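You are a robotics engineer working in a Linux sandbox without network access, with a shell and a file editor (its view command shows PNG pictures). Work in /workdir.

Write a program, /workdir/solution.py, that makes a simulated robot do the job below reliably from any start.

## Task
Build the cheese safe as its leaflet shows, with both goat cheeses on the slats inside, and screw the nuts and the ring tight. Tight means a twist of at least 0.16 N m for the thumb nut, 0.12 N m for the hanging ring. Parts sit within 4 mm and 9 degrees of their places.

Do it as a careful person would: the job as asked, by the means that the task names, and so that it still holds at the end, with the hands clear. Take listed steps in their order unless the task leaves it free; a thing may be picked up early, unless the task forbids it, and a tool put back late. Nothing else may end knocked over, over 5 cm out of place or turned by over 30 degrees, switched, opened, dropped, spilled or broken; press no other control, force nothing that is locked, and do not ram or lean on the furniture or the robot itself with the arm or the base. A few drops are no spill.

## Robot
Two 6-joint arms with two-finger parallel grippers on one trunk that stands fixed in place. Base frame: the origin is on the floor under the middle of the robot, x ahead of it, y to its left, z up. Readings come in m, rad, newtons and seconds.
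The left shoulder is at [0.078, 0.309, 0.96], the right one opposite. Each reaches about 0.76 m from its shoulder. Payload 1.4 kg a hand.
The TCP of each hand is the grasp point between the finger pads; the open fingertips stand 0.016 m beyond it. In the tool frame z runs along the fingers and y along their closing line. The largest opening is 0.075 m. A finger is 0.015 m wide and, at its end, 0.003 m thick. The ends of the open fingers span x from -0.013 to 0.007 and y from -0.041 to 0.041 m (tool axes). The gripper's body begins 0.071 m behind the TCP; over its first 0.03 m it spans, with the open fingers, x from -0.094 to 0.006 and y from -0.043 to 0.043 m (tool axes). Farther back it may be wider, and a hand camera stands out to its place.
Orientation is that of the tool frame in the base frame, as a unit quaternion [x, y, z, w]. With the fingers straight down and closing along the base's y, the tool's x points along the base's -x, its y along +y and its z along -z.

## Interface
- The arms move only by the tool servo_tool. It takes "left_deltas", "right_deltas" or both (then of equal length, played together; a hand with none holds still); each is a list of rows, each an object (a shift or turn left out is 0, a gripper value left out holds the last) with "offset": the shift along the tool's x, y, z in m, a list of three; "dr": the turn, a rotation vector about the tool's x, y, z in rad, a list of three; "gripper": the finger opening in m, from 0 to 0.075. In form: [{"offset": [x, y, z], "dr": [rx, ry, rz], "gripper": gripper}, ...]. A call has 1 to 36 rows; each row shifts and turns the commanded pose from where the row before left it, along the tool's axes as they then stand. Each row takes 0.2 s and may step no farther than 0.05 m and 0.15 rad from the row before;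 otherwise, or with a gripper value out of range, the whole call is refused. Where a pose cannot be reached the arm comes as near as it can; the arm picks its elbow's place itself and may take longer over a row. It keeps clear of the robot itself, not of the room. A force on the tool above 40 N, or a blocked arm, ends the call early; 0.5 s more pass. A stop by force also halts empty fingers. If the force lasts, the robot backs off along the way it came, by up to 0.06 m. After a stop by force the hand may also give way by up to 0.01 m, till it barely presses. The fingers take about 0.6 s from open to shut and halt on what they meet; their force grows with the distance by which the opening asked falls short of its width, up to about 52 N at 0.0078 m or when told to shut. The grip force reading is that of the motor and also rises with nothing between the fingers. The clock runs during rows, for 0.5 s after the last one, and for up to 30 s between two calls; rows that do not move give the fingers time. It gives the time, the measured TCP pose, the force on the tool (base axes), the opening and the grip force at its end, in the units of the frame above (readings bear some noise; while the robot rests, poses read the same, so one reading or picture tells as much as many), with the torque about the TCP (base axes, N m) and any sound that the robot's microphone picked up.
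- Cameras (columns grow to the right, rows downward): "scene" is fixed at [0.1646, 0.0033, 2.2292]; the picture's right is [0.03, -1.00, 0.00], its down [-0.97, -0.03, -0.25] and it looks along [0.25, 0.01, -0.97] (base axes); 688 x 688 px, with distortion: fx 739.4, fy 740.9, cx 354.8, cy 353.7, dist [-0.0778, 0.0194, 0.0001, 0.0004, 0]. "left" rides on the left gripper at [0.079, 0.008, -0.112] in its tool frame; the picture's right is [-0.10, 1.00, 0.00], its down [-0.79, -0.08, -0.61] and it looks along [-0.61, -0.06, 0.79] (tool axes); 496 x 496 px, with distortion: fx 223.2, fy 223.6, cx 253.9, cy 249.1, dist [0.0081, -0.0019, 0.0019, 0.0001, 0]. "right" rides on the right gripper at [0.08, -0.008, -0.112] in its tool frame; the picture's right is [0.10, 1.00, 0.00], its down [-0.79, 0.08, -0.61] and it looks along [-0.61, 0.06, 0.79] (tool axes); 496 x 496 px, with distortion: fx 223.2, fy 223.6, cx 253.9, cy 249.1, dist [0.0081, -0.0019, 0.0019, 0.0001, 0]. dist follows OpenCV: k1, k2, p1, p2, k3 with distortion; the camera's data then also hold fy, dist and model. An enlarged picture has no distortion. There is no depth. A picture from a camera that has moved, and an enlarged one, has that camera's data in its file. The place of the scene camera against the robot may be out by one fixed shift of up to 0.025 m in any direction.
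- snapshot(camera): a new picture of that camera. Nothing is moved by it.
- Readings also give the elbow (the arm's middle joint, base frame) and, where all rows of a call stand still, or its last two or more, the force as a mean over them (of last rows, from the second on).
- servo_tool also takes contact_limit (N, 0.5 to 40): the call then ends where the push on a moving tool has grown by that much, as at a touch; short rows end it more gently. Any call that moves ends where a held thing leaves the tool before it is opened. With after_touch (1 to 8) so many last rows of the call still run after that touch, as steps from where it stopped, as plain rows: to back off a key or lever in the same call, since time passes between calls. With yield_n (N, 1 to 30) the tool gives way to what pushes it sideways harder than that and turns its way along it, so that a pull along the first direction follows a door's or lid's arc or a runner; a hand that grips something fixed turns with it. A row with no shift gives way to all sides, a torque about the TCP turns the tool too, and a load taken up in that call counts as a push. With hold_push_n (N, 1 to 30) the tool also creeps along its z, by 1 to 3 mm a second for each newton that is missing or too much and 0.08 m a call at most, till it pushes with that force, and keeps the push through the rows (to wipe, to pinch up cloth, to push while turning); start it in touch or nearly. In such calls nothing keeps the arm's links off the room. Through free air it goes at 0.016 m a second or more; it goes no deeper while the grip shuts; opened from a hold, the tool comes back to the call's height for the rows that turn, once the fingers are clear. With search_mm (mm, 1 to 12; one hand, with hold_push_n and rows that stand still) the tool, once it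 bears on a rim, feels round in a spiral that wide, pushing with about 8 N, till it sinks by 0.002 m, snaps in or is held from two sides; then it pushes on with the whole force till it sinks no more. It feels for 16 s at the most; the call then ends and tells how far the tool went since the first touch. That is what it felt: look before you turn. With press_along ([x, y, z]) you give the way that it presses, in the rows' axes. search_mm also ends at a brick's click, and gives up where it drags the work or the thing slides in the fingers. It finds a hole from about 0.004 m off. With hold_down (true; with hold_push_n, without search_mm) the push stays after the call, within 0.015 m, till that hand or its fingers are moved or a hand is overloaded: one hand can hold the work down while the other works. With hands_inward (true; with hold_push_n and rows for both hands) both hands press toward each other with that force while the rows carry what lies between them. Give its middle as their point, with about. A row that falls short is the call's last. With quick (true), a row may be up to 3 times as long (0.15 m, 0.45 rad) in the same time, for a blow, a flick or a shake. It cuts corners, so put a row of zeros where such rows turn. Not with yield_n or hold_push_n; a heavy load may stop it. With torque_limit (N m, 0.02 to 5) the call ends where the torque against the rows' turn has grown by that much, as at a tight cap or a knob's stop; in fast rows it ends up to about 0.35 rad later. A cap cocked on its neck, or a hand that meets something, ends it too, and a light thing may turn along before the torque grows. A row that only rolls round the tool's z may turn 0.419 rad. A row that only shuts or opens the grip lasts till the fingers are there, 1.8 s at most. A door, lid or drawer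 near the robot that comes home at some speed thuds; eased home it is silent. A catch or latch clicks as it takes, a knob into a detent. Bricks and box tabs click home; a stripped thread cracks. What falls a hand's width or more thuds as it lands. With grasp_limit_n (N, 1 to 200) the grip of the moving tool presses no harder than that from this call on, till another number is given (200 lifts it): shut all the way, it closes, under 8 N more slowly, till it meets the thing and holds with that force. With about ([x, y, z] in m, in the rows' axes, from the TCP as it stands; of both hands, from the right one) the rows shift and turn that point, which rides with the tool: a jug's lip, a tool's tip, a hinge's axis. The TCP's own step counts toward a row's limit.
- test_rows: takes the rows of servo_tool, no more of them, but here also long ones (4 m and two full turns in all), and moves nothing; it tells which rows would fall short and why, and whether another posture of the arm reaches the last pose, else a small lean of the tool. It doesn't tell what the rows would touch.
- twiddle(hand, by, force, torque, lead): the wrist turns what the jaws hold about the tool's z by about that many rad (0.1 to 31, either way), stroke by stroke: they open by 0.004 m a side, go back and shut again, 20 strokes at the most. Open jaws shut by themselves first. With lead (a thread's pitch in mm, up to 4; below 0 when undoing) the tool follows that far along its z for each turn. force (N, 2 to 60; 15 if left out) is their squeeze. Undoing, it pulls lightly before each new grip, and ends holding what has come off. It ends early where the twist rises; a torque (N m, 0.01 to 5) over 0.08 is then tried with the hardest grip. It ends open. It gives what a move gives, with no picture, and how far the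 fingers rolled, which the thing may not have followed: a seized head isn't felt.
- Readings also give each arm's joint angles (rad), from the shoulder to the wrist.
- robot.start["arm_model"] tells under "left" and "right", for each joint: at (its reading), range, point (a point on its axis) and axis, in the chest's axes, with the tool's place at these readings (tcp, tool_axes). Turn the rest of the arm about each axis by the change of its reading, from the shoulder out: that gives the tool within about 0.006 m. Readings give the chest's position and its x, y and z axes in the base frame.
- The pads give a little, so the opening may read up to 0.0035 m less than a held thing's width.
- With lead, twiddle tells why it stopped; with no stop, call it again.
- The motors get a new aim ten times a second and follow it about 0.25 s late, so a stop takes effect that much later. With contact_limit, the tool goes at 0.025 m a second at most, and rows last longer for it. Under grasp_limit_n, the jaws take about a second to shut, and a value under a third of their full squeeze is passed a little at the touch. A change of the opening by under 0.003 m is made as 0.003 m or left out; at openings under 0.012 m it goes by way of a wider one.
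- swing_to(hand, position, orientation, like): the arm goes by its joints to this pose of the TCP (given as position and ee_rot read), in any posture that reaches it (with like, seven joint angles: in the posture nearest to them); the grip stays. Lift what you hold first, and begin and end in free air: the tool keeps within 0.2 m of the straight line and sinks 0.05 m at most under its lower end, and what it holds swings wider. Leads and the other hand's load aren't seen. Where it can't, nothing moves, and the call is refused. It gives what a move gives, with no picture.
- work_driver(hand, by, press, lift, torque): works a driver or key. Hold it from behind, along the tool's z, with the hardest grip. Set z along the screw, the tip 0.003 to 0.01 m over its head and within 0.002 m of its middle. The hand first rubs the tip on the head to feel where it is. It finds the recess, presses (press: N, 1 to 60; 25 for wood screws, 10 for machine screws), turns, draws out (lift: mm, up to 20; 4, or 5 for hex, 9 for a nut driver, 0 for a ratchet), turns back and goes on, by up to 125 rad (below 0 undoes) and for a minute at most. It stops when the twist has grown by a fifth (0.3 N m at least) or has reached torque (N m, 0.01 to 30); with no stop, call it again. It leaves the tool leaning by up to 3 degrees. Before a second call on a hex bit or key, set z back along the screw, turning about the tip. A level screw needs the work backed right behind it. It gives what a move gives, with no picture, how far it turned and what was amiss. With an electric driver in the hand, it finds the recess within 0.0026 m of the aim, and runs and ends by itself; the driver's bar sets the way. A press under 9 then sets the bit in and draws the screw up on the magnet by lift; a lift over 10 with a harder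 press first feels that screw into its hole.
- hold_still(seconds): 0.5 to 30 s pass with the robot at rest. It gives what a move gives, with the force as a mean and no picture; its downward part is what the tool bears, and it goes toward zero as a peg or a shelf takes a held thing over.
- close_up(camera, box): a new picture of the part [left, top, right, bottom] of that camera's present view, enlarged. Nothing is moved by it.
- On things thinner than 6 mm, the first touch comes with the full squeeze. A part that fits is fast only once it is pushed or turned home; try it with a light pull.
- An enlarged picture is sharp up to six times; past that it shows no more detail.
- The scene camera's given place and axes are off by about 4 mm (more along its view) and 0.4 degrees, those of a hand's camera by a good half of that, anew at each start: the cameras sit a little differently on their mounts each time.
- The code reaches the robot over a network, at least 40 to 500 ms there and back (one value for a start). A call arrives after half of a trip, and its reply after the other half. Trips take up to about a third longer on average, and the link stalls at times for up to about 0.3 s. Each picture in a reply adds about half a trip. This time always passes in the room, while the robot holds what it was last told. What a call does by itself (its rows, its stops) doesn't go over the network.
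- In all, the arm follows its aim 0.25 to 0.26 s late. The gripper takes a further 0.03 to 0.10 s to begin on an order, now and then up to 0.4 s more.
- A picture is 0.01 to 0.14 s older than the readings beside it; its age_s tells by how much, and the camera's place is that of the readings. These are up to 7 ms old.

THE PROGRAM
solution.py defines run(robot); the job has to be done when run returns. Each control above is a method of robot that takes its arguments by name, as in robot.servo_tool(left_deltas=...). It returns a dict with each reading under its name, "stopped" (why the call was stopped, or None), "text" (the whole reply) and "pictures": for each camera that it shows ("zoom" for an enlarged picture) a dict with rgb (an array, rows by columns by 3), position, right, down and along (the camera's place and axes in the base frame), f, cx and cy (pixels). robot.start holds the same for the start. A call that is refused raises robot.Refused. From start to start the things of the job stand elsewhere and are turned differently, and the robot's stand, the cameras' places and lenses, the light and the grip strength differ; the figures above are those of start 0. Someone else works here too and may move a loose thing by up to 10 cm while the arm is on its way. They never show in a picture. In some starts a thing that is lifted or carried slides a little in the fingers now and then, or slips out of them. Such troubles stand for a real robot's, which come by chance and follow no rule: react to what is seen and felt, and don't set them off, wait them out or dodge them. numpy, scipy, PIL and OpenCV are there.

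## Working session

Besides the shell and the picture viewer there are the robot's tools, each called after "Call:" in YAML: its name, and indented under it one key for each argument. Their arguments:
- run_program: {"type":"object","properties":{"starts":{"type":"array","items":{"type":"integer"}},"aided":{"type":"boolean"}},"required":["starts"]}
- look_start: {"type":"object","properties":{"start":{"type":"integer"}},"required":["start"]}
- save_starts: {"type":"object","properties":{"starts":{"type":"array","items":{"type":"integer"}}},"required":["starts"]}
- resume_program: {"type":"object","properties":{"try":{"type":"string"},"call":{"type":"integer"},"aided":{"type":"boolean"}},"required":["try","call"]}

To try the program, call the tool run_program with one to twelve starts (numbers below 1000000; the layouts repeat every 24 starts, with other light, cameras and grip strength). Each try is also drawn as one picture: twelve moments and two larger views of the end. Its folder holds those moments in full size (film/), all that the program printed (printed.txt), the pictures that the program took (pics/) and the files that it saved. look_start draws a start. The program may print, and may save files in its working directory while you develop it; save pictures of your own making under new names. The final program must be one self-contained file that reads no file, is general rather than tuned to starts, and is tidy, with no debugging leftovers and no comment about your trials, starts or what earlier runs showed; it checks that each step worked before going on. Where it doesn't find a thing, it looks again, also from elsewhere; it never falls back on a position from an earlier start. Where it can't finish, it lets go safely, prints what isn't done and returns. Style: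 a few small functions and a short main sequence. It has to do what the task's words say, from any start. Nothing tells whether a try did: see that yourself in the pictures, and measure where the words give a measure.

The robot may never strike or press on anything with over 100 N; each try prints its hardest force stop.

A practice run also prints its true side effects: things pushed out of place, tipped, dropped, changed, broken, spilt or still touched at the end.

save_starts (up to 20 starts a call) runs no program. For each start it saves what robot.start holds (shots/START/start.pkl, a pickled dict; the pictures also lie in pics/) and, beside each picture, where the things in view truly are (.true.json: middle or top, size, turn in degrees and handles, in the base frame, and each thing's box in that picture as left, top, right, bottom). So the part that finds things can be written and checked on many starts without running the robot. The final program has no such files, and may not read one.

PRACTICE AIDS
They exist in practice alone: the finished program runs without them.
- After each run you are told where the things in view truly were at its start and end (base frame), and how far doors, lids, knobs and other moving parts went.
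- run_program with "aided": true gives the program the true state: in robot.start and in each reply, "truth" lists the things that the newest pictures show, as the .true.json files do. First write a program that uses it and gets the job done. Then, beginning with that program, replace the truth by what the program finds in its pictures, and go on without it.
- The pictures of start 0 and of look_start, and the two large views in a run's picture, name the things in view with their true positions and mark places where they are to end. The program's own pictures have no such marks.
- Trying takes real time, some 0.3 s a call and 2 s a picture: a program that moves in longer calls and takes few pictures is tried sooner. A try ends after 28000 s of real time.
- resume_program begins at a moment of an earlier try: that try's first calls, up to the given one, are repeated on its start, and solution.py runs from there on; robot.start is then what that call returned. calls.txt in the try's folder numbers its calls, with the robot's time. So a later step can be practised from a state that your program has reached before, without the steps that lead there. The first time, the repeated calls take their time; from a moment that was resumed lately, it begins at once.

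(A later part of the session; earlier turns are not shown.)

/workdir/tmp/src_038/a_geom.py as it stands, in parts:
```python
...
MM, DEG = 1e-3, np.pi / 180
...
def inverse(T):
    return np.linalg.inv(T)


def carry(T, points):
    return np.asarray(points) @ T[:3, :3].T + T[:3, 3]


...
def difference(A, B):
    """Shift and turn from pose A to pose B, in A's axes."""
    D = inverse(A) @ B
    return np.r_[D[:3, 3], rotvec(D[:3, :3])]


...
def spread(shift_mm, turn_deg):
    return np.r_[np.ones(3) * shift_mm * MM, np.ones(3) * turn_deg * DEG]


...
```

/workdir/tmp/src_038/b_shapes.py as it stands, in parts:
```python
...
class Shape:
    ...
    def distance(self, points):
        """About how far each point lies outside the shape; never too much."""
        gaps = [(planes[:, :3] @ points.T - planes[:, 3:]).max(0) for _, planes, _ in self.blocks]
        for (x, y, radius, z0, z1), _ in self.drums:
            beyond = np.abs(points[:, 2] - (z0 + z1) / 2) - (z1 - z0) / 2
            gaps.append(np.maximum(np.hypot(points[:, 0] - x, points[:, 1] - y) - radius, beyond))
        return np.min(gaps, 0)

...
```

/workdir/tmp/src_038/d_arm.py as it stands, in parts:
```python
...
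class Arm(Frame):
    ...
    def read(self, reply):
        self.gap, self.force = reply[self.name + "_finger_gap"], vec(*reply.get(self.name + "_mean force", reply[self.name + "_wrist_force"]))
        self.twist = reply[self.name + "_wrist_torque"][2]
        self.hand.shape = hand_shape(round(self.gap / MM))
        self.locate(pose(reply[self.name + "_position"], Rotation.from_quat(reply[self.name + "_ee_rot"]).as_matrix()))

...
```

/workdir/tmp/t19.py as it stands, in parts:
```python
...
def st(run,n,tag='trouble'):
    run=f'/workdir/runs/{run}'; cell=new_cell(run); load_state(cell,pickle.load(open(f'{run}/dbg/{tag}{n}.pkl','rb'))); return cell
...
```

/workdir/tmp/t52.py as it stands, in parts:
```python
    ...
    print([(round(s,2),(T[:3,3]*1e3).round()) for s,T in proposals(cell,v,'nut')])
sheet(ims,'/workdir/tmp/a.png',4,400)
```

Call:
run_program:
  starts: [215,201,198,211,194,195,196,197,206,207,208,205]

```text
start 215: the program ran to its end; ended at 3043 s after 1313 calls; force stops 0; side effects: none; picture: runs/038_start215/film.png
truly, at the start (base frame, m): grooved post middle [0.538, -0.658, 0.79], turned -108.0 degrees; gauze panel middle [0.47, -0.395, 0.793], turned 0.0 degrees; oak slat middle [0.233, 0.267, 0.746], turned 31.0 degrees; grooved post middle [0.283, -0.341, 0.79], turned 95.0 degrees; gauze panel middle [0.47, -0.445, 0.793], turned 0.0 degrees; oak slat middle [0.252, 0.13, 0.746], turned -97.0 degrees; grooved post middle [0.255, -0.249, 0.79], turned -176.0 degrees; gauze panel middle [0.47, -0.495, 0.793], turned 0.0 degrees; oak slat middle [0.28, -0.073, 0.746], turned -101.0 degrees; grooved post middle [0.253, -0.398, 0.79], turned 52.0 degrees; gauze panel middle [0.47, -0.545, 0.793], turned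 0.0 degrees; oak slat middle [0.309, 0.038, 0.746], turned 12.0 degrees; small goat cheese middle [0.351, 0.253, 0.757], turned -84.0 degrees; small goat cheese middle [0.573, -0.143, 0.757], turned -96.0 degrees; cheese safe roof middle [0.485, 0.064, 0.758], turned -107.0 degrees; thumb nut middle [0.172, -0.053, 0.747], turned 49.0 degrees
truly, at the end (base frame, m): grooved post middle [0.34, -0.123, 0.81], turned -90.0 degrees; gauze panel middle [0.418, -0.122, 0.809], turned 0.0 degrees; oak slat middle [0.419, -0.184, 0.772], turned -90.0 degrees; grooved post middle [0.496, -0.123, 0.81], turned 180.0 degrees; gauze panel middle [0.418, -0.278, 0.809], turned 0.0 degrees; oak slat middle [0.421, -0.217, 0.772], turned -89.0 degrees; grooved post middle [0.496, -0.277, 0.81], turned 90.0 degrees; gauze panel middle [0.339, -0.199, 0.809], turned 90.0 degrees; oak slat middle [0.42, -0.251, 0.772], turned -90.0 degrees; grooved post middle [0.34, -0.278, 0.81], turned 1.0 degrees; gauze panel middle [0.495, -0.2, 0.809], turned 90.0 degrees; oak slat middle [0.419, -0.15, 0.772], turned 90.0 degrees; small goat cheese middle [0.419, -0.232, 0.795], turned 125.0 degrees; small goat cheese middle [0.419, -0.168, 0.795], turned -29.0 degrees; cheese safe roof middle [0.418, -0.2, 0.878], turned -90.0 degrees; thumb nut middle [0.34, -0.122, 0.879], turned 165.0 degrees
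182 t360 r963 trouble Failed('the slat is not where it should be')
585 t1212 r2613 trouble Failed('the panel is not in its seat')
1016 t2286 r3666 trouble Failed('the nut is not where it should be')
1030 t2329 r3701 trouble Failed('the nut is not where it should be')
1312 t3037 r4292 end DONE

start 201: the program ran to its end; ended at 3229 s after 1490 calls; force stops 0; side effects: none; picture: runs/038_start201/film.png
truly, at the start (base frame, m): grooved post middle [0.5, -0.369, 0.79], turned 24.0 degrees; gauze panel middle [0.62, -0.295, 0.793], turned 0.0 degrees; oak slat middle [0.515, 0.329, 0.746], turned -82.0 degrees; grooved post middle [0.454, -0.436, 0.79], turned 146.0 degrees; gauze panel middle [0.62, -0.345, 0.793], turned 0.0 degrees; oak slat middle [0.451, 0.24, 0.746], turned -101.0 degrees; grooved post middle [0.494, 0.035, 0.79], turned 174.0 degrees; gauze panel middle [0.62, -0.395, 0.793], turned 0.0 degrees; oak slat middle [0.419, 0.395, 0.746], turned -114.0 degrees; grooved post middle [0.501, -0.523, 0.79], turned -98.0 degrees; gauze panel middle [0.62, -0.445, 0.793], turned 0.0 degrees; oak slat middle [0.445, 0.195, 0.746], turned -91.0 degrees; small goat cheese middle [0.486, 0.12, 0.757], turned 158.0 degrees; small goat cheese middle [0.527, -0.246, 0.757], turned 179.0 degrees; cheese safe roof middle [0.651, 0.176, 0.758], turned 176.0 degrees; thumb nut middle [0.368, -0.229, 0.747], turned -116.0 degrees
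truly, at the end (base frame, m): gauze panel middle [0.473, -0.051, 0.809], turned 81.0 degrees; oak slat middle [0.395, -0.056, 0.772], turned -98.0 degrees; grooved post middle [0.331, 0.049, 0.81], turned -98.0 degrees; oak slat middle [0.403, 0.01, 0.772], turned -99.0 degrees; grooved post middle [0.485, 0.026, 0.81], turned 172.0 degrees; gauze panel middle [0.407, 0.038, 0.809], turned -8.0 degrees; oak slat middle [0.389, -0.089, 0.772], turned -99.0 degrees; oak slat middle [0.398, -0.023, 0.772], turned -99.0 degrees; small goat cheese middle [0.4, -0.01, 0.795], turned 114.0 degrees; cheese safe roof middle [0.397, -0.039, 0.878], turned 171.0 degrees; thumb nut middle [0.461, -0.128, 0.879], turned -37.0 degrees; thumb nut middle [0.485, 0.026, 0.879], turned 49.0 degrees; thumb nut middle [0.33, 0.05, 0.879], turned 36.0 degrees; thumb nut middle [0.307, -0.104, 0.879], turned -40.0 degrees; hanging ring middle [0.396, -0.039, 0.914], turned 162.0 degrees
86 t166 r278 trouble Failed('no way to get at a nut')
113 t188 r342 trouble Failed('no way to get at a nut')
134 t188 r422 trouble Failed('no way to get at a nut')
285 t482 r864 trouble Failed('the slat has slipped out')
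858 t1541 r2628 trouble Failed('the nut is not where it should be')
1489 t3223 r4208 end DONE

start 198: the program ran to its end; ended at 2816 s after 1281 calls; force stops 1, the hardest at 40 N; side effects: none; picture: runs/038_start198/film.png
truly, at the start (base frame, m): grooved post middle [0.4, -0.315, 0.79], turned 98.0 degrees; gauze panel middle [0.67, -0.295, 0.793], turned 0.0 degrees; oak slat middle [0.462, 0.31, 0.746], turned -91.0 degrees; grooved post middle [0.421, -0.437, 0.79], turned 169.0 degrees; gauze panel middle [0.67, -0.345, 0.793], turned 0.0 degrees; oak slat middle [0.455, 0.392, 0.746], turned 109.0 degrees; grooved post middle [0.562, -0.263, 0.79], turned 120.0 degrees; gauze panel middle [0.67, -0.395, 0.793], turned 0.0 degrees; oak slat middle [0.448, 0.221, 0.746], turned -91.0 degrees; grooved post middle [0.713, -0.532, 0.79], turned 167.0 degrees; gauze panel middle [0.67, -0.445, 0.793], turned 0.0 degrees; oak slat middle [0.469, 0.176, 0.746], turned -100.0 degrees; small goat cheese middle [0.433, 0.028, 0.757], turned -164.0 degrees; small goat cheese middle [0.45, -0.109, 0.757], turned 73.0 degrees; cheese safe roof middle [0.677, 0.219, 0.758], turned 117.0 degrees; thumb nut middle [0.484, -0.266, 0.747], turned 48.0 degrees
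truly, at the end (base frame, m): grooved post middle [0.536, -0.185, 0.81], turned 84.0 degrees; gauze panel middle [0.543, -0.108, 0.809], turned 84.0 degrees; oak slat middle [0.468, -0.083, 0.772], turned -95.0 degrees; grooved post middle [0.551, -0.029, 0.81], turned 177.0 degrees; gauze panel middle [0.458, -0.178, 0.809], turned -6.0 degrees; oak slat middle [0.471, -0.05, 0.772], turned 84.0 degrees; grooved post middle [0.396, -0.015, 0.81], turned -95.0 degrees; gauze panel middle [0.472, -0.023, 0.809], turned -5.0 degrees; oak slat middle [0.462, -0.15, 0.772], turned -95.0 degrees; grooved post middle [0.381, -0.169, 0.81], turned -7.0 degrees; gauze panel middle [0.388, -0.093, 0.809], turned 85.0 degrees; oak slat middle [0.464, -0.117, 0.772], turned -96.0 degrees; small goat cheese middle [0.468, -0.067, 0.795], turned 3.0 degrees; small goat cheese middle [0.461, -0.133, 0.795], turned 10.0 degrees; cheese safe roof middle [0.465, -0.098, 0.878], turned 85.0 degrees; thumb nut middle [0.551, -0.029, 0.879], turned 37.0 degrees
55 t110 r177 trouble Failed('the cheese is not where it should be')
769 t1495 r2352 trouble Failed('the right arm does not reach that far')
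1280 t2810 r3558 end DONE

start 211: the program ran to its end; ended at 2988 s after 1274 calls; force stops 0; side effects: none; picture: runs/038_start211/film.png
truly, at the start (base frame, m): grooved post middle [0.502, -0.182, 0.79], turned 156.0 degrees; gauze panel middle [0.67, -0.195, 0.793], turned 0.0 degrees; oak slat middle [0.438, 0.485, 0.746], turned -39.0 degrees; grooved post middle [0.47, 0.015, 0.79], turned -20.0 degrees; gauze panel middle [0.67, -0.245, 0.793], turned 0.0 degrees; oak slat middle [0.691, 0.437, 0.746], turned 65.0 degrees; grooved post middle [0.499, -0.32, 0.79], turned 151.0 degrees; gauze panel middle [0.67, -0.295, 0.793], turned 0.0 degrees; oak slat middle [0.51, 0.188, 0.746], turned 9.0 degrees; grooved post middle [0.567, -0.357, 0.79], turned 150.0 degrees; gauze panel middle [0.67, -0.345, 0.793], turned 0.0 degrees; oak slat middle [0.503, 0.338, 0.746], turned -70.0 degrees; small goat cheese middle [0.444, 0.209, 0.757], turned -84.0 degrees; small goat cheese middle [0.427, 0.114, 0.757], turned -90.0 degrees; cheese safe roof middle [0.684, 0.242, 0.758], turned -85.0 degrees; thumb nut middle [0.395, 0.013, 0.747], turned -107.0 degrees
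truly, at the end (base frame, m): gauze panel middle [0.382, -0.003, 0.809], turned 92.0 degrees; oak slat middle [0.456, 0.017, 0.772], turned -88.0 degrees; grooved post middle [0.534, 0.081, 0.81], turned -178.0 degrees; gauze panel middle [0.537, 0.002, 0.809], turned 92.0 degrees; oak slat middle [0.461, -0.049, 0.772], turned 92.0 degrees; grooved post middle [0.54, -0.075, 0.81], turned 91.0 degrees; gauze panel middle [0.462, -0.077, 0.809], turned 2.0 degrees; oak slat middle [0.458, 0.05, 0.772], turned 91.0 degrees; grooved post middle [0.383, -0.079, 0.81], turned 1.0 degrees; oak slat middle [0.46, -0.017, 0.772], turned -88.0 degrees; small goat cheese middle [0.457, 0.033, 0.795], turned -110.0 degrees; small goat cheese middle [0.46, -0.032, 0.795], turned 81.0 degrees; cheese safe roof middle [0.458, 0.002, 0.878], turned -88.0 degrees; thumb nut middle [0.535, 0.081, 0.879], turned 34.0 degrees; thumb nut middle [0.539, -0.075, 0.879], turned -5.0 degrees; thumb nut middle [0.383, -0.079, 0.879], turned -12.0 degrees
1273 t2981 r3521 end DONE

start 194: the program ran to its end; ended at 2859 s after 1296 calls; force stops 0; side effects: none; picture: runs/038_start194/film.png
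truly, at the start (base frame, m): grooved post middle [0.45, -0.285, 0.79], turned 41.0 degrees; gauze panel middle [0.67, -0.195, 0.793], turned 0.0 degrees; oak slat middle [0.447, 0.432, 0.746], turned -121.0 degrees; grooved post middle [0.474, -0.059, 0.79], turned 144.0 degrees; gauze panel middle [0.67, -0.245, 0.793], turned 0.0 degrees; oak slat middle [0.456, 0.32, 0.746], turned 3.0 degrees; grooved post middle [0.4, -0.257, 0.79], turned -8.0 degrees; gauze panel middle [0.67, -0.295, 0.793], turned 0.0 degrees; oak slat middle [0.603, 0.169, 0.746], turned 86.0 degrees; grooved post middle [0.434, -0.352, 0.79], turned -10.0 degrees; gauze panel middle [0.67, -0.345, 0.793], turned 0.0 degrees; oak slat middle [0.424, 0.288, 0.746], turned -1.0 degrees; small goat cheese middle [0.47, 0.175, 0.757], turned -6.0 degrees; small goat cheese middle [0.459, 0.097, 0.757], turned 80.0 degrees; cheese safe roof middle [0.662, 0.32, 0.758], turned -179.0 degrees; thumb nut middle [0.515, -0.161, 0.747], turned 16.0 degrees
truly, at the end (base frame, m): grooved post middle [0.384, 0.073, 0.81], turned -89.0 degrees; oak slat middle [0.463, 0.016, 0.772], turned -88.0 degrees; gauze panel middle [0.462, 0.076, 0.809], turned 3.0 degrees; oak slat middle [0.463, 0.049, 0.772], turned -88.0 degrees; grooved post middle [0.539, 0.08, 0.81], turned -179.0 degrees; gauze panel middle [0.468, -0.079, 0.809], turned 2.0 degrees; oak slat middle [0.467, -0.051, 0.772], turned 92.0 degrees; grooved post middle [0.39, -0.082, 0.81], turned 2.0 degrees; gauze panel middle [0.542, 0.003, 0.809], turned 92.0 degrees; oak slat middle [0.464, -0.018, 0.772], turned 92.0 degrees; small goat cheese middle [0.465, -0.033, 0.795], turned -98.0 degrees; small goat cheese middle [0.462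, 0.032, 0.795], turned -96.0 degrees; cheese safe roof middle [0.464, -0.001, 0.878], turned -178.0 degrees; thumb nut middle [0.384, 0.074, 0.879], turned 87.0 degrees; thumb nut middle [0.546, -0.075, 0.879], turned -156.0 degrees; thumb nut middle [0.539, 0.08, 0.879], turned -77.0 degrees
225 t409 r503 trouble Failed('the cheese has been moved')
1295 t2852 r3510 end DONE

start 195: the program ran to its end; ended at 2749 s after 1153 calls; force stops 0; side effects: none; picture: runs/038_start195/film.png
truly, at the start (base frame, m): grooved post middle [0.415, -0.413, 0.79], turned 18.0 degrees; gauze panel middle [0.62, -0.295, 0.793], turned 0.0 degrees; oak slat middle [0.55, 0.415, 0.746], turned -46.0 degrees; grooved post middle [0.539, -0.491, 0.79], turned -1.0 degrees; gauze panel middle [0.62, -0.345, 0.793], turned 0.0 degrees; oak slat middle [0.413, 0.24, 0.746], turned -82.0 degrees; grooved post middle [0.532, -0.238, 0.79], turned 173.0 degrees; gauze panel middle [0.62, -0.395, 0.793], turned 0.0 degrees; oak slat middle [0.519, 0.322, 0.746], turned 96.0 degrees; grooved post middle [0.718, -0.227, 0.79], turned -4.0 degrees; gauze panel middle [0.62, -0.445, 0.793], turned 0.0 degrees; oak slat middle [0.559, 0.033, 0.746], turned 98.0 degrees; small goat cheese middle [0.416, 0.149, 0.757], turned -120.0 degrees; small goat cheese middle [0.397, -0.019, 0.757], turned -4.0 degrees; cheese safe roof middle [0.634, 0.177, 0.758], turned -90.0 degrees; thumb nut middle [0.384, 0.314, 0.747], turned -145.0 degrees
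truly, at the end (base frame, m): gauze panel middle [0.417, -0.175, 0.809], turned 0.0 degrees; oak slat middle [0.417, -0.115, 0.772], turned -90.0 degrees; oak slat middle [0.417, -0.081, 0.772], turned -90.0 degrees; oak slat middle [0.42, -0.048, 0.772], turned 90.0 degrees; grooved post middle [0.34, -0.02, 0.81], turned -91.0 degrees; oak slat middle [0.417, -0.147, 0.772], turned 90.0 degrees; small goat cheese middle [0.419, -0.063, 0.795], turned 163.0 degrees; small goat cheese middle [0.418, -0.129, 0.795], turned -163.0 degrees; cheese safe roof middle [0.419, -0.098, 0.878], turned -91.0 degrees; thumb nut middle [0.341, -0.019, 0.879], turned -92.0 degrees; thumb nut middle [0.496, -0.176, 0.879], turned 90.0 degrees; thumb nut middle [0.34, -0.175, 0.879], turned 139.0 degrees; thumb nut middle [0.497, -0.02, 0.879], turned -34.0 degrees; hanging ring middle [0.419, -0.098, 0.914], turned 81.0 degrees
216 t453 r756 trouble Failed('the cheese has been moved')
917 t2085 r2924 trouble Failed('the nut has slipped out')
1152 t2743 r3533 end DONE

start 196: the program ran to its end; ended at 2616 s after 1084 calls; force stops 0; side effects: none; picture: runs/038_start196/film.png
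truly, at the start (base frame, m): grooved post middle [0.35, -0.21, 0.79], turned 177.0 degrees; gauze panel middle [0.62, -0.245, 0.793], turned 0.0 degrees; oak slat middle [0.448, 0.459, 0.746], turned 152.0 degrees; grooved post middle [0.501, -0.271, 0.79], turned 92.0 degrees; gauze panel middle [0.62, -0.295, 0.793], turned 0.0 degrees; oak slat middle [0.574, 0.42, 0.746], turned 156.0 degrees; grooved post middle [0.624, -0.528, 0.79], turned -23.0 degrees; gauze panel middle [0.62, -0.345, 0.793], turned 0.0 degrees; oak slat middle [0.345, 0.281, 0.746], turned -175.0 degrees; grooved post middle [0.435, -0.215, 0.79], turned 12.0 degrees; gauze panel middle [0.62, -0.395, 0.793], turned 0.0 degrees; oak slat middle [0.484, 0.288, 0.746], turned 166.0 degrees; small goat cheese middle [0.395, 0.102, 0.757], turned -108.0 degrees; small goat cheese middle [0.4, 0.008, 0.757], turned 104.0 degrees; cheese safe roof middle [0.638, 0.175, 0.758], turned -89.0 degrees; thumb nut middle [0.404, 0.19, 0.747], turned 17.0 degrees
truly, at the end (base frame, m): grooved post middle [0.5, 0.025, 0.81], turned 177.0 degrees; gauze panel middle [0.342, -0.047, 0.809], turned 88.0 degrees; oak slat middle [0.422, -0.032, 0.772], turned 88.0 degrees; oak slat middle [0.42, -0.099, 0.772], turned 88.0 degrees; grooved post middle [0.344, 0.032, 0.81], turned -92.0 degrees; oak slat middle [0.42, -0.066, 0.772], turned -92.0 degrees; grooved post middle [0.338, -0.124, 0.81], turned -3.0 degrees; oak slat middle [0.422, 0.001, 0.772], turned 88.0 degrees; small goat cheese middle [0.422, -0.015, 0.795], turned -140.0 degrees; small goat cheese middle [0.419, -0.08, 0.795], turned 100.0 degrees; cheese safe roof middle [0.42, -0.048, 0.878], turned -92.0 degrees; thumb nut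 middle [0.5, 0.026, 0.879], turned 66.0 degrees; thumb nut middle [0.344, 0.032, 0.879], turned -19.0 degrees; thumb nut middle [0.337, -0.124, 0.879], turned 132.0 degrees; thumb nut middle [0.493, -0.13, 0.879], turned 83.0 degrees; hanging ring middle [0.42, -0.049, 0.914], turned -91.0 degrees
857 t1963 r2797 trouble Failed("the nut's collar faces the other way")
1083 t2609 r3375 end DONE

start 197: the program ran to its end; ended at 3417 s after 1332 calls; force stops 0; side effects: none; picture: runs/038_start197/film.png
truly, at the start (base frame, m): grooved post middle [0.44, -0.133, 0.79], turned -106.0 degrees; gauze panel middle [0.67, -0.295, 0.793], turned 0.0 degrees; oak slat middle [0.565, 0.348, 0.746], turned -111.0 degrees; grooved post middle [0.53, -0.439, 0.79], turned 58.0 degrees; gauze panel middle [0.67, -0.345, 0.793], turned 0.0 degrees; oak slat middle [0.391, 0.225, 0.746], turned 8.0 degrees; grooved post middle [0.427, -0.29, 0.79], turned 17.0 degrees; gauze panel middle [0.67, -0.395, 0.793], turned 0.0 degrees; oak slat middle [0.49, 0.182, 0.746], turned 123.0 degrees; grooved post middle [0.452, -0.375, 0.79], turned 32.0 degrees; gauze panel middle [0.67, -0.445, 0.793], turned 0.0 degrees; oak slat middle [0.486, 0.068, 0.746], turned -132.0 degrees; small goat cheese middle [0.454, 0.344, 0.757], turned 75.0 degrees; small goat cheese middle [0.468, -0.025, 0.757], turned 174.0 degrees; cheese safe roof middle [0.694, 0.149, 0.758], turned -163.0 degrees; thumb nut middle [0.387, 0.094, 0.747], turned 69.0 degrees
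truly, at the end (base frame, m): grooved post middle [0.536, -0.011, 0.81], turned -175.0 degrees; gauze panel middle [0.543, -0.09, 0.809], turned 95.0 degrees; oak slat middle [0.468, -0.144, 0.772], turned -86.0 degrees; grooved post middle [0.381, -0.023, 0.81], turned -85.0 degrees; gauze panel middle [0.47, -0.172, 0.809], turned 4.0 degrees; oak slat middle [0.464, -0.077, 0.772], turned 95.0 degrees; grooved post middle [0.394, -0.178, 0.81], turned 7.0 degrees; gauze panel middle [0.459, -0.017, 0.809], turned 4.0 degrees; oak slat middle [0.462, -0.045, 0.772], turned 95.0 degrees; grooved post middle [0.548, -0.166, 0.81], turned 95.0 degrees; gauze panel middle [0.387, -0.102, 0.809], turned 94.0 degrees; oak slat middle [0.466, -0.11, 0.772], turned -86.0 degrees; small goat cheese middle [0.462, -0.062, 0.795], turned 37.0 degrees; small goat cheese middle [0.467, -0.127, 0.795], turned 152.0 degrees; cheese safe roof middle [0.464, -0.094, 0.878], turned -175.0 degrees; thumb nut middle [0.536, -0.01, 0.879], turned -126.0 degrees
1331 t3409 r3983 end DONE

start 206: the program ran to its end; ended at 3180 s after 1231 calls; force stops 0; side effects: none; picture: runs/038_start206/film.png
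truly, at the start (base frame, m): grooved post middle [0.393, -0.149, 0.79], turned -95.0 degrees; gauze panel middle [0.62, -0.295, 0.793], turned 0.0 degrees; oak slat middle [0.515, 0.377, 0.746], turned -179.0 degrees; grooved post middle [0.376, -0.32, 0.79], turned -158.0 degrees; gauze panel middle [0.62, -0.345, 0.793], turned 0.0 degrees; oak slat middle [0.438, 0.433, 0.746], turned -145.0 degrees; grooved post middle [0.437, -0.199, 0.79], turned -168.0 degrees; gauze panel middle [0.62, -0.395, 0.793], turned 0.0 degrees; oak slat middle [0.424, 0.273, 0.746], turned -74.0 degrees; grooved post middle [0.459, -0.42, 0.79], turned -166.0 degrees; gauze panel middle [0.62, -0.445, 0.793], turned 0.0 degrees; oak slat middle [0.405, 0.192, 0.746], turned -84.0 degrees; small goat cheese middle [0.459, 0.122, 0.757], turned 52.0 degrees; small goat cheese middle [0.394, 0.007, 0.757], turned -74.0 degrees; cheese safe roof middle [0.614, 0.173, 0.758], turned -89.0 degrees; thumb nut middle [0.408, -0.267, 0.747], turned 80.0 degrees
truly, at the end (base frame, m): oak slat middle [0.412, -0.152, 0.772], turned 89.0 degrees; grooved post middle [0.337, -0.022, 0.81], turned -92.0 degrees; oak slat middle [0.413, -0.119, 0.772], turned -91.0 degrees; oak slat middle [0.414, -0.085, 0.772], turned -91.0 degrees; grooved post middle [0.493, -0.025, 0.81], turned 178.0 degrees; oak slat middle [0.414, -0.052, 0.772], turned -91.0 degrees; small goat cheese middle [0.412, -0.069, 0.795], turned 26.0 degrees; small goat cheese middle [0.411, -0.135, 0.795], turned 152.0 degrees; cheese safe roof middle [0.415, -0.101, 0.878], turned -91.0 degrees; thumb nut middle [0.494, -0.024, 0.879], turned 126.0 degrees; thumb nut middle [0.492, -0.18, 0.879], turned -97.0 degrees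; thumb nut middle [0.338, -0.022, 0.879], turned 66.0 degrees; thumb nut middle [0.336, -0.178, 0.879], turned -122.0 degrees; hanging ring middle [0.415, -0.102, 0.914], turned -91.0 degrees
584 t1263 r1913 trouble Failed('the nut is not where it should be')
846 t2054 r2714 trouble Failed('the left hand is held up on its way down')
1230 t3173 r3639 end DONE

start 207: the program ran to its end; ended at 2676 s after 1167 calls; force stops 0; side effects: none; picture: runs/038_start207/film.png
truly, at the start (base frame, m): grooved post middle [0.527, -0.306, 0.79], turned -165.0 degrees; gauze panel middle [0.62, -0.345, 0.793], turned 0.0 degrees; oak slat middle [0.57, 0.299, 0.746], turned 116.0 degrees; grooved post middle [0.61, -0.298, 0.791], turned 7.0 degrees; gauze panel middle [0.62, -0.395, 0.793], turned 0.0 degrees; oak slat middle [0.425, 0.274, 0.746], turned 141.0 degrees; grooved post middle [0.453, -0.329, 0.79], turned -105.0 degrees; gauze panel middle [0.62, -0.445, 0.793], turned 0.0 degrees; oak slat middle [0.339, 0.28, 0.746], turned -4.0 degrees; grooved post middle [0.52, -0.404, 0.79], turned -8.0 degrees; gauze panel middle [0.62, -0.495, 0.793], turned 0.0 degrees; oak slat middle [0.495, 0.089, 0.746], turned -15.0 degrees; small goat cheese middle [0.391, 0.066, 0.757], turned -31.0 degrees; small goat cheese middle [0.359, -0.022, 0.757], turned -83.0 degrees; cheese safe roof middle [0.669, 0.098, 0.758], turned 94.0 degrees; thumb nut middle [0.352, -0.225, 0.747], turned 1.0 degrees
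truly, at the end (base frame, m): grooved post middle [0.492, -0.235, 0.81], turned 88.0 degrees; gauze panel middle [0.422, -0.076, 0.809], turned -3.0 degrees; grooved post middle [0.343, -0.072, 0.81], turned -95.0 degrees; gauze panel middle [0.495, -0.157, 0.809], turned 87.0 degrees; oak slat middle [0.421, -0.103, 0.772], turned 87.0 degrees; grooved post middle [0.499, -0.08, 0.81], turned 177.0 degrees; gauze panel middle [0.413, -0.231, 0.809], turned -3.0 degrees; oak slat middle [0.415, -0.203, 0.772], turned -93.0 degrees; grooved post middle [0.336, -0.227, 0.81], turned -3.0 degrees; gauze panel middle [0.339, -0.149, 0.809], turned 87.0 degrees; oak slat middle [0.415, -0.17, 0.772], turned -93.0 degrees; small goat cheese middle [0.418, -0.118, 0.795], turned 94.0 degrees; small goat cheese middle [0.413, -0.186, 0.795], turned -91.0 degrees; cheese safe roof middle [0.418, -0.152, 0.878], turned 87.0 degrees; thumb nut middle [0.336, -0.227, 0.879], turned 74.0 degrees; thumb nut middle [0.5, -0.079, 0.879], turned 12.0 degrees
251 t533 r936 trouble Failed('the cheese has been moved')
1166 t2670 r3655 end DONE

start 208: the program ran to its end; ended at 2986 s after 1278 calls; force stops 0; side effects: none; picture: runs/038_start208/film.png
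truly, at the start (base frame, m): grooved post middle [0.506, -0.224, 0.79], turned -120.0 degrees; gauze panel middle [0.62, -0.245, 0.793], turned 0.0 degrees; oak slat middle [0.551, 0.399, 0.746], turned 19.0 degrees; grooved post middle [0.448, -0.197, 0.79], turned -155.0 degrees; gauze panel middle [0.62, -0.295, 0.793], turned 0.0 degrees; oak slat middle [0.421, 0.47, 0.746], turned -167.0 degrees; grooved post middle [0.664, -0.186, 0.79], turned -143.0 degrees; gauze panel middle [0.62, -0.345, 0.793], turned 0.0 degrees; oak slat middle [0.431, 0.342, 0.746], turned -59.0 degrees; grooved post middle [0.425, -0.142, 0.79], turned 74.0 degrees; gauze panel middle [0.62, -0.395, 0.793], turned 0.0 degrees; oak slat middle [0.407, 0.255, 0.746], turned 66.0 degrees; small goat cheese middle [0.459, 0.164, 0.757], turned -136.0 degrees; small goat cheese middle [0.36, 0.158, 0.757], turned -166.0 degrees; cheese safe roof middle [0.616, 0.213, 0.758], turned -91.0 degrees; thumb nut middle [0.429, 0.076, 0.747], turned -14.0 degrees
truly, at the end (base frame, m): grooved post middle [0.323, 0.026, 0.81], turned -88.0 degrees; gauze panel middle [0.404, -0.125, 0.809], turned 2.0 degrees; oak slat middle [0.403, -0.099, 0.772], turned 91.0 degrees; grooved post middle [0.479, 0.032, 0.81], turned -179.0 degrees; gauze panel middle [0.481, -0.045, 0.809], turned 92.0 degrees; oak slat middle [0.401, 0.002, 0.772], turned 92.0 degrees; gauze panel middle [0.4, 0.029, 0.809], turned 2.0 degrees; oak slat middle [0.403, -0.031, 0.772], turned -88.0 degrees; grooved post middle [0.483, -0.123, 0.81], turned 88.0 degrees; gauze panel middle [0.325, -0.051, 0.809], turned 91.0 degrees; oak slat middle [0.405, -0.065, 0.772], turned 92.0 degrees; small goat cheese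 middle [0.405, -0.08, 0.795], turned -153.0 degrees; small goat cheese middle [0.401, -0.015, 0.795], turned 150.0 degrees; cheese safe roof middle [0.403, -0.048, 0.878], turned -88.0 degrees; thumb nut middle [0.329, -0.129, 0.879], turned -43.0 degrees; thumb nut middle [0.324, 0.027, 0.879], turned -12.0 degrees
716 t1424 r2223 trouble Failed('the nut is not in its seat')
727 t1462 r2285 trouble Failed('the fingers missed the nut')
745 t1513 r2412 trouble Failed('a part has turned')
1024 t2282 r3226 trouble Failed('the left hand is held up on its way down')
1037 t2318 r3274 trouble Failed('the hand does not get to the nut')
1046 t2348 r3311 trouble Failed('the left hand is held up on its way down')
1277 t2980 r3853 end DONE

start 205: the program ran to its end; ended at 2704 s after 1252 calls; force stops 0; side effects: none; picture: runs/038_start205/film.png
truly, at the start (base frame, m): grooved post middle [0.43, -0.359, 0.79], turned -86.0 degrees; gauze panel middle [0.62, -0.245, 0.793], turned 0.0 degrees; oak slat middle [0.39, 0.494, 0.746], turned 42.0 degrees; grooved post middle [0.497, -0.326, 0.79], turned -170.0 degrees; gauze panel middle [0.62, -0.295, 0.793], turned 0.0 degrees; oak slat middle [0.435, 0.355, 0.746], turned -63.0 degrees; grooved post middle [0.724, -0.187, 0.79], turned 176.0 degrees; gauze panel middle [0.62, -0.345, 0.793], turned 0.0 degrees; oak slat middle [0.525, 0.378, 0.746], turned -171.0 degrees; grooved post middle [0.59, -0.493, 0.79], turned 52.0 degrees; gauze panel middle [0.62, -0.395, 0.793], turned 0.0 degrees; oak slat middle [0.357, 0.245, 0.746], turned -2.0 degrees; small goat cheese middle [0.417, 0.179, 0.757], turned 167.0 degrees; small goat cheese middle [0.373, -0.052, 0.757], turned 85.0 degrees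; cheese safe roof middle [0.597, 0.177, 0.758], turned 0.0 degrees; thumb nut middle [0.418, 0.037, 0.747], turned 156.0 degrees
truly, at the end (base frame, m): gauze panel middle [0.417, -0.129, 0.809], turned -2.0 degrees; oak slat middle [0.421, -0.001, 0.772], turned 88.0 degrees; oak slat middle [0.421, -0.035, 0.772], turned -92.0 degrees; grooved post middle [0.345, 0.03, 0.81], turned -93.0 degrees; oak slat middle [0.419, -0.102, 0.772], turned 88.0 degrees; oak slat middle [0.419, -0.068, 0.772], turned 88.0 degrees; small goat cheese middle [0.42, -0.02, 0.795], turned -28.0 degrees; cheese safe roof middle [0.419, -0.051, 0.878], turned -2.0 degrees; thumb nut middle [0.344, 0.03, 0.879], turned 14.0 degrees; thumb nut middle [0.338, -0.126, 0.879], turned -152.0 degrees; thumb nut middle [0.494, -0.132, 0.879], turned 75.0 degrees; thumb nut middle [0.5, 0.024, 0.879], turned -28.0 degrees; hanging ring middle [0.419, -0.051, 0.914], turned -94.0 degrees
122 t237 r329 trouble Failed('the slat is not where it should be')
244 t441 r595 trouble Failed('the cheese has slipped out')
742 t1410 r2119 trouble Failed('the nut has slipped out')
1251 t2698 r3347 end DONE
```

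```bash
cd /workdir; export OMP_NUM_THREADS=1; python3 - <<'E'
import cv2,glob,numpy as np
T=[]
for d in sorted(glob.glob('runs/038_*')):
    im=cv2.imread(d+'/film.png')
    if not T: print(im.shape)
    h=im.shape[0]; w=im.shape[1]
    t=im[int(h*.6):, :]
    t=cv2.resize(t,(640,int(640*t.shape[0]/t.shape[1])),interpolation=cv2.INTER_AREA); cv2.putText(t,d[-3:],(5,22),0,.7,(0,255,255),2); T.append(t)
cv2.imwrite('tmp/a.png',np.vstack([np.hstack(T[i:i+3]) for i in range(0,12,3)]))
E
s(){ echo "== $1 $2"; awk -v a=$(($2-$3)) -v b=$(($2+$4)) '$1>=a && $1<=b' runs/$1/log.txt | grep -v "look [a-z+]* [a-z]* [-0-9.]*$\|confirm\|find " | cut -d' ' -f1,4- | cut -c1-130; }; s 038_start206 846 5 1;  s 038_start208 716 10 32; s 038_start208 1024 5 24; grep -B6 -A3 "passed its limit" runs/038_start198/log.txt | cut -c1-200
```

```text
(1000, 1280, 3)
== 038_start206 846
841 sent r1 F[3 2 0] g34.9 
842 sent r4 F[-3 -1 -1] g34.9 
842 step build ['nut']
842 leg nut left True 3.5 pitch 34 33
843 sent r31 F[ 0 -2  2] g34.9 
844 sent l32 F[-3  0  0] g38.5 
845 shifted nut
845 way round 1.57 1.24
845 line up [ 3.3 -1.9 -1.4  0.9 -0.   0.6]
846 sent l5 F[-2  4 12] g38.9 
846 trouble Failed('the left hand is held up on its way down')
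847 sent l1 F[-1  5 11] g50.4 
== 038_start208 716
707 look r+l nut 1.76 base -1.00
707 way round 1.76 1.39
707 line up [ 0.7  1.   1.8  0.4 -0.1  0. ]
708 sent r3 F[5 3 0] g22.3 
709 sent r16 F[-3 -2  0] g22.3 
711 look r+l nut 1.71 base -1.00
711 way round 1.71 1.35
711 lowered nut 0.005 [ 0.8  2.4  2.9  0.6 -1.  -0.1] [-2.6 -1.8 -0.4]
712 sent l23 F[ 0 -2 -2] g48.1 
713 sent r17 F[-4 -5  1] g22.3 
713 started 103
714 sent r1 F[2 2 1] g34.3 
715 sent r4 F[-3 -3  0] g34.3 
716 look r nut 0.90 base -1.00
716 look r nut 1.33 base -1.00
716 shifted nut
716 way round 1.33 1.23
716 seated nut [  -0.1    7.5    5.6    0.2   -0.1 -102.9]
716 trouble Failed('the nut is not in its seat')
717 sent r34 F[ 0 -3  2] g34.3 
718 look s base 1.31 roof 1.53 post 1.19 post -1.00 post 1.61 cheese -1.00 cheese -1.00 slat -1.00
722 leg nut left True 3.4 pitch 38 37
723 sent l32 F[-3  2 -1] g39.0 
724 shifted nut
724 way round 1.28 1.11
724 line up [ 2.3  2.5 -0.3 -0.7  0.1 -0.2]
725 sent l5 F[0 0 1] g39.0 
726 way round 1.22 1.09
726 line up [-0.1 -0.5 -0.9 -0.   0.1 -0.5]
727 sent l2 F[-1  1  1] g17.8 
727 trouble Failed('the fingers missed the nut')
728 sent l1 F[-1  1  2] g29.7 
729 sent l5 F[ 0  0 -1] g29.7 
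730 sent l32 F[-1  2  2] g29.7 
731 look s base 1.54 roof 1.44 post 1.80 post -1.00 post 0.76 cheese -1.00 cheese -1.00 slat -1.00
732 shifted nut
735 leg nut left True 3.8 pitch 45 45
736 sent l32 F[-6  1 -1] g38.7 
737 shifted nut
737 way round 1.19 1.17
737 line up [ 2.6  0.7 -1.  -0.9 -0.  -1.3]
738 sent l5 F[-1  0  2] g38.7 
739 way round 1.01 1.08
739 line up [-0.2  0.1  1.4 -0.1  0.2 -0.2]
740 sent l2 F[1 0 1] g23.1 
741 sent l4 F[-2  1 -2] g23.1 
742 sent l25 F[-2  2 -1] g23.1 
743 sent r29 F[-1  1  0] g34.3 
745 look l+r nut 1.06 base -1.00
745 look l+r nut 0.97 base -1.00
745 relocated nut 0.887 1.08 0.753 1.11 0.81 1.3 0.909 0.96 1.24 0.597 1.01 0.57 1.24 0.471 0.807 0.725 1.32 0.266 0.871 1.07 0.91
745 look l+r nut 1.43 base -1.00
745 way round 1.43 1.35
745 line up [ -5.2  -2.2  13.4 -42.1  75.3  -0.4]
745 trouble Failed('a part has turned')
746 sent l3 F[-3  4 -1] g23.1 
748 relocated nut 1.57 1.56 1.56 1.53 1.51 1.26 1.5 1.36 1.59 0.602 1.28 0.569 1.22 0.467 0.737 0.556 0.789 0.317 1.66 1.26 1.57 1
== 038_start208 1024
1019 sent l1 F[1 0 2] g34.9 
1020 sent l4 F[ 0  1 -1] g34.9 
1020 step build ['nut']
1020 leg nut left True 4.3 pitch 45 45
1021 sent r25 F[ 0  0 -1] g34.7 
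1022 sent l22 F[1 0 1] g38.9 
1023 way round 1.35 1.1
1023 line up [-1.7 -1.   1.   0.5  0.2  0.4]
1024 sent l4 F[-3  9 12] g38.8 
1024 trouble Failed('the left hand is held up on its way down')
1025 sent l1 F[-4  7 10] g50.5 
1026 sent l5 F[ 2  0 -2] g50.8 
1027 sent l29 F[ 0 -1 -2] g50.8 
1028 look s base 1.42 roof 1.69 post 1.68 post -1.00 post 1.36 cheese -1.00 cheese -1.00 slat -1.00
1030 leg nut left True 5.8 pitch 45 45
1031 sent l29 F[-2  0  1] g38.5 
1032 way round 1.31 1.1
1032 line up [-2.   1.7 -1.5 -0.1 -0.2  0.1]
1033 sent l4 F[-7  9 12] g38.0 
1034 way round 1.37 1.15
1034 line up [11.  -4.8  2.4 -0.2  3.3 -2.5]
1035 sent l4 F[-6  9 13] g38.0 
1036 way round 1.39 1.17
1036 line up [11.3 -5.3  1.5 -0.1  3.8 -2.7]
1037 sent l4 F[-7 10 12] g38.0 
1037 trouble Failed('the hand does not get to the nut')
1038 sent l1 F[-6  9 11] g49.7 
1039 sent l5 F[ 0  0 -2] g50.0 
1040 sent l29 F[ 0  0 -1] g50.0 
1041 look s base 1.47 roof 1.67 post 1.83 post -1.00 post 1.36 cheese -1.00 cheese -1.00 slat -1.00
1043 leg nut left True 6.5 pitch 52 52
1044 sent l28 F[-1  0  1] g39.0 
1045 way round 1.4 1.06
1045 line up [-0.7  2.   1.   0.2 -0.7  0.3]
1046 sent l5 F[-7 15 15] g38.7 
1046 trouble Failed('the left hand is held up on its way down')
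1047 sent l1 F[-3 13 12] g50.2 
1048 sent l5 F[ 0  0 -2] g50.7 
768 t1495 r2349 sent r3 F[-6 -1 -1] g37.4 
769 t1495 r2351 look r nut 0.94 base -1.00
769 t1495 r2352 look r nut 1.65 base -1.00
769 t1495 r2352 shifted nut
769 t1495 r2352 line up [-0.7 -3.1  0.6 -0.4 -0.1 -0.2]
769 t1495 r2352 trouble Failed('the right arm does not reach that far')
770 t1497 r2352 sent r1 F[-12  -3  -3] g49.3 stopped in row 1 (right hand): the force on the tool passed its limit at 40 N (the readings are from after the stop); the commanded pose is now the measure
771 t1499 r2353 sent r5 F[7 2 2] g49.3 
772 t1506 r2354 sent r32 F[-1 -2  2] g49.3 
773 t1506 r2360 look s base 1.46 roof 1.64 post -1.00 post 1.85 post -1.00 post -1.00 cheese -1.00 slat -1.00
```

View /workdir/tmp/a.png

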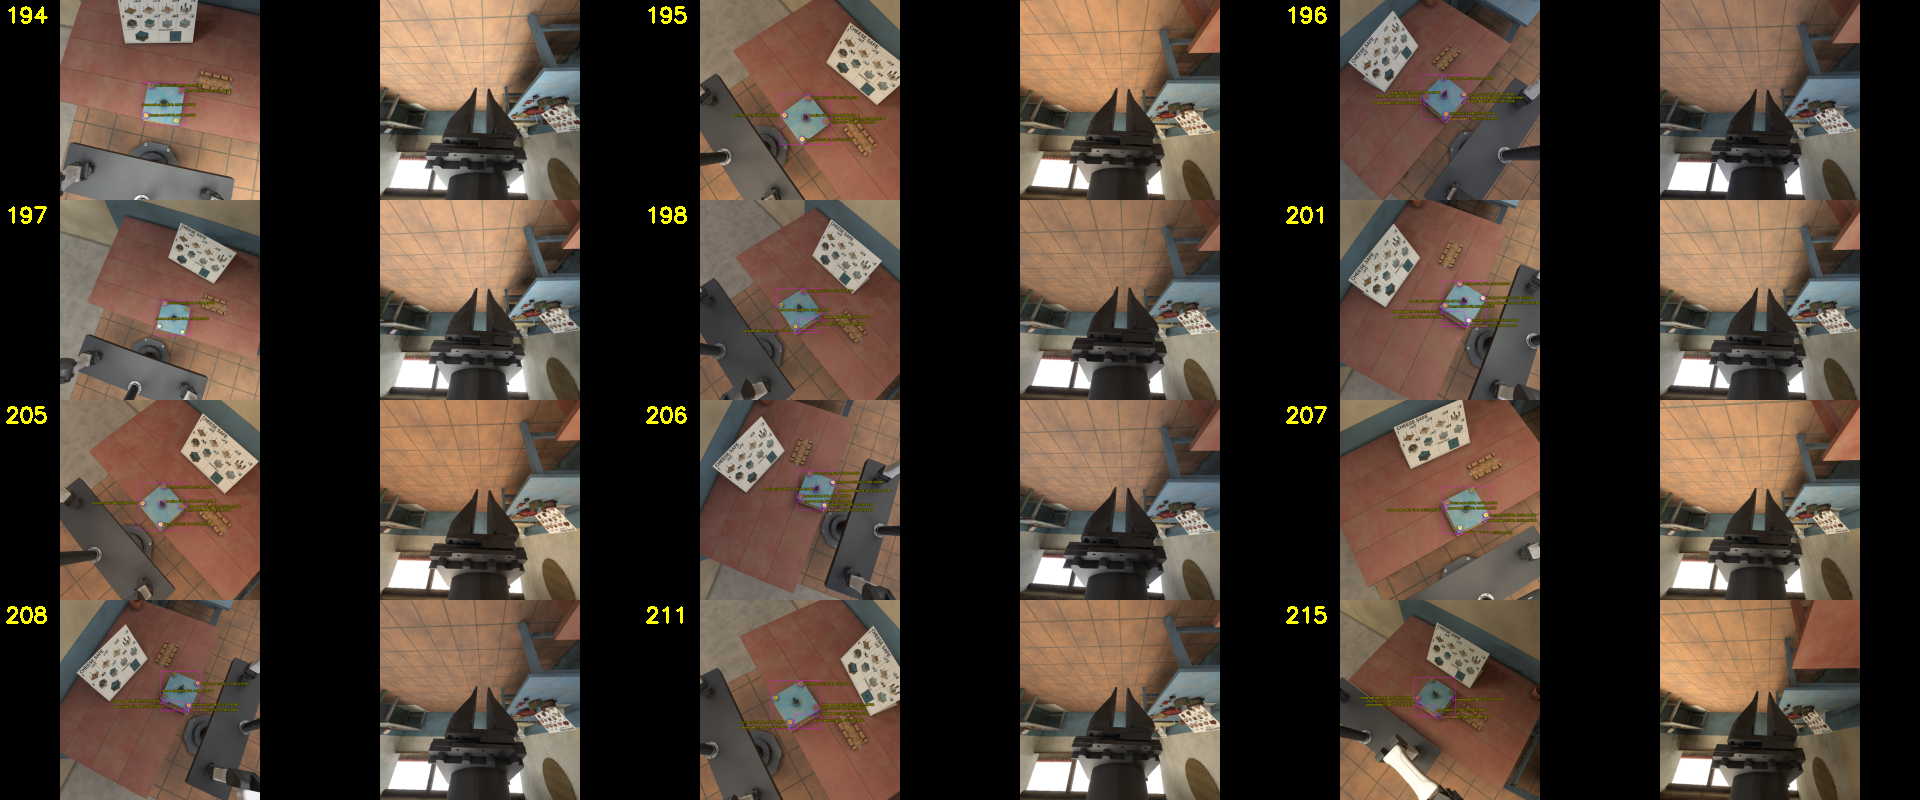

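```bash
cd /workdir; export OMP_NUM_THREADS=1 OPENBLAS_NUM_THREADS=1; grep -n "def hand_shape" -B12 -A22 src/b_shapes.py; grep -n "^LINKS" -A3 src/b_shapes.py; cat > tmp/t56.py <<'E'
exec(open('/workdir/tmp/t19.py').read().split("if __name__")[0])
for run,n,a in (('038_start206',846,0),('038_start208',1024,0),('038_start208',1037,0),('038_start208',1046,0),('038_start198',769,1),('037_start174',690,1)):
    cell=st(run,n); arm=cell.arms[a]
    print(run,n,'p',arm.p*1e3,'q',arm.q/DEG,'F tool',arm.T[:3,:3].T@arm.force,'lag',difference(arm.aim,arm.reading)/spread(1,1))
    for b in cell.things+cell.trunk:
        for nm,body in [('hand',arm.hand)]+[('link%d'%k,l) for k,l in enumerate(arm.links) if k]:
            P=carry(inverse(body.T)@b.T,b.shape.skin); d=body.shape.distance(P)
            if d.min()<.016: print('   ',nm,b.kind,b.seat,'%.1f'%(d.min()*1e3),P[d.argmin()]*1e3)
E
python3 tmp/t56.py
```

```text
226-        s.line((-77, side * 215, 0), (78, side * 215, 268))
227-    s.line((-77, -215, 0), (-77, 215, 0))
228-    return s.done(15 * MM)
229-
230-
231-def block_shape(low, high, spacing=20 * MM):
232-    s = Shape()
233-    s.box(low, high, OTHER, edges=False)
234-    return s.done(spacing)
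235-
236-
237-@functools.cache
238:def hand_shape(gap_mm):
239-    """The gripper in its tool frame, with its camera."""
240-    s = Shape()
241-    for side in SIGNS:
242-        finger = ((7, 0, 16), (-7, 0, 16), (7, 3, 16), (-7, 3, 16), (7, 0, -66), (-82, 0, -66), (7, 28, -66), (-82, 28, -66))
243-        s.hull([(x, side * (gap_mm / 2 + y), z) for x, y, z in finger], DARK)
244-    s.box((-94, -50, -98), (8, 50, -66), DARK, edges=False)
245-    s.drum(-44, 0, 36, -200, -98, DARK, rims=False)
246-    housing = [vec(80, y, -112) + up * vec(0.79, 0, 0.61) + ahead * vec(-0.61, 0, 0.79)
247-               for y in (-22, 22) for up in (-21, 21) for ahead in (-25, 1)]
248-    s.hull(housing, DARK)
249-    s.hull([(x, y, z) for y in (-15, 15) for x, z in ((-15, -150), (-15, -125), (66, -126), (85, -150))], DARK)
250-    return s.done(12 * MM)
251-
252-
253-RACK_SLOTS = [(y, 4) for y in (-75, -25, 25, 75)]
254-SHAPES = dict(base=base_shape(), post=post_shape(), panel=panel_shape().done(), roof=roof_shape(), ring=ring_shape(), slat=slat_shape(),
255-              cheese=cheese_shape(), nut=nut_shape(), peg=peg_shape(), leaflet=leaflet_shape(), rack=rack_shape(panel_shape(RACK_SLOTS)).done())
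256-EMPTY_RACK = rack_shape(Shape()).done()
257-LINKS = [block_shape((-45, -50, -50), (45, 50, 310)), block_shape((-95, -50, -45), (45, 50, 280)), block_shape((-42, -42, -35), (42, 42, 110))]
258-# The plate that the arms stand on, their shoulders and the camera's pole.
259-TRUNK = [block_shape((-120, -430, 797), (162, 430, 856)), block_shape((5, 254, 856), (105, 346, 1020)),
260-         block_shape((5, -346, 856), (105, -254, 1020)), block_shape((-33, -33, 856), (33, 33, 1300))]
257:LINKS = [block_shape((-45, -50, -50), (45, 50, 310)), block_shape((-95, -50, -45), (45, 50, 280)), block_shape((-42, -42, -35), (42, 42, 110))]
258-# The plate that the arms stand on, their shoulders and the camera's pole.
259-TRUNK = [block_shape((-120, -430, 797), (162, 430, 856)), block_shape((5, 254, 856), (105, 346, 1020)),
260-         block_shape((5, -346, 856), (105, -254, 1020)), block_shape((-33, -33, 856), (33, 33, 1300))]
038_start206 846 p [514.3  40.3 774.6] q [-23.3  58.   68.7  36.8  34.7  61.8] F tool [ -4.2  -2.2 -11.8] lag [-16.9  -0.4  -2.8   0.6  -3.7   0.1]
    hand roof 0 11.0 [-88.   -1.7 -55. ]
    hand nut None 8.6 [15.6 12.5 15.1]
    hand nut 0 9.1 [-103.1  -23.1  -60.2]
038_start208 1024 p [438.7  80.1 770.9] q [-19.3  41.5 106.9   6.5  42.3  58.6] F tool [ -3.   -2.1 -14.5] lag [-11.   10.1  -1.6  -1.5  -2.9   2.1]
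    hand roof 0 6.1 [-74.1  47.9 -48.4]
    hand base None 2.1 [-10.7  21.7  15.1]
    hand post 0 5.1 [-10.2  22.6  20.1]
    hand nut 0 9.2 [-97.7  38.6 -56.8]
    hand nut None 1.3 [  8.3 -20.8  16. ]
    hand panel 0 15.0 [-16.8  22.1  27.5]
038_start208 1037 p [434.1  78.8 771.2] q [-19.3  41.7 106.7   7.8  43.8  59.6] F tool [ -2.2  -6.1 -16. ] lag [-12.5   5.1  -1.   -0.2  -3.7   2.3]
    hand roof 0 9.6 [-76.2  50.8 -45.4]
    hand base None 6.3 [-2.3 23.7 22.3]
    hand post 0 7.6 [-11.3  27.5  22.6]
    hand nut 0 12.3 [-99.5  46.8 -53.7]
    hand nut None 3.2 [  9.5 -15.8  15.9]
038_start208 1046 p [432.7  75.3 775.4] q [-22.4  37.  129.3 -37.9  28.8  20.4] F tool [ -3.3   2.7 -21.8] lag [-21.6   1.8   0.3   0.7  -4.7   0.2]
    hand roof 0 1.3 [-68.4 -41.8 -49.2]
    hand base None 2.8 [  9.8 -21.1  15.6]
    hand nut None 11.5 [16.7  8.  15.2]
    hand panel 0 6.4 [-10.1 -26.2  22.1]
038_start198 769 p [546.6 -36.8 918.8] q [ 20.4  63.5  26.   77.7 -43.2 -71.2] F tool [1.1 6.1 0.1] lag [-0.1 -1.  -1.   0.4 -0.1  0. ]
    hand nut 0 9.1 [ 15.  -15.1  25.1]
037_start174 690 p [551.  -33.4 918.2] q [ 23.2  63.4  24.1  75.8 -34.2 -61.3] F tool [ 1.8  6.1 -0.3] lag [ 3.   0.4  3.  -0.5  0.2  0.2]
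    hand nut 0 6.0 [ 13.  -14.9  20.2]
```

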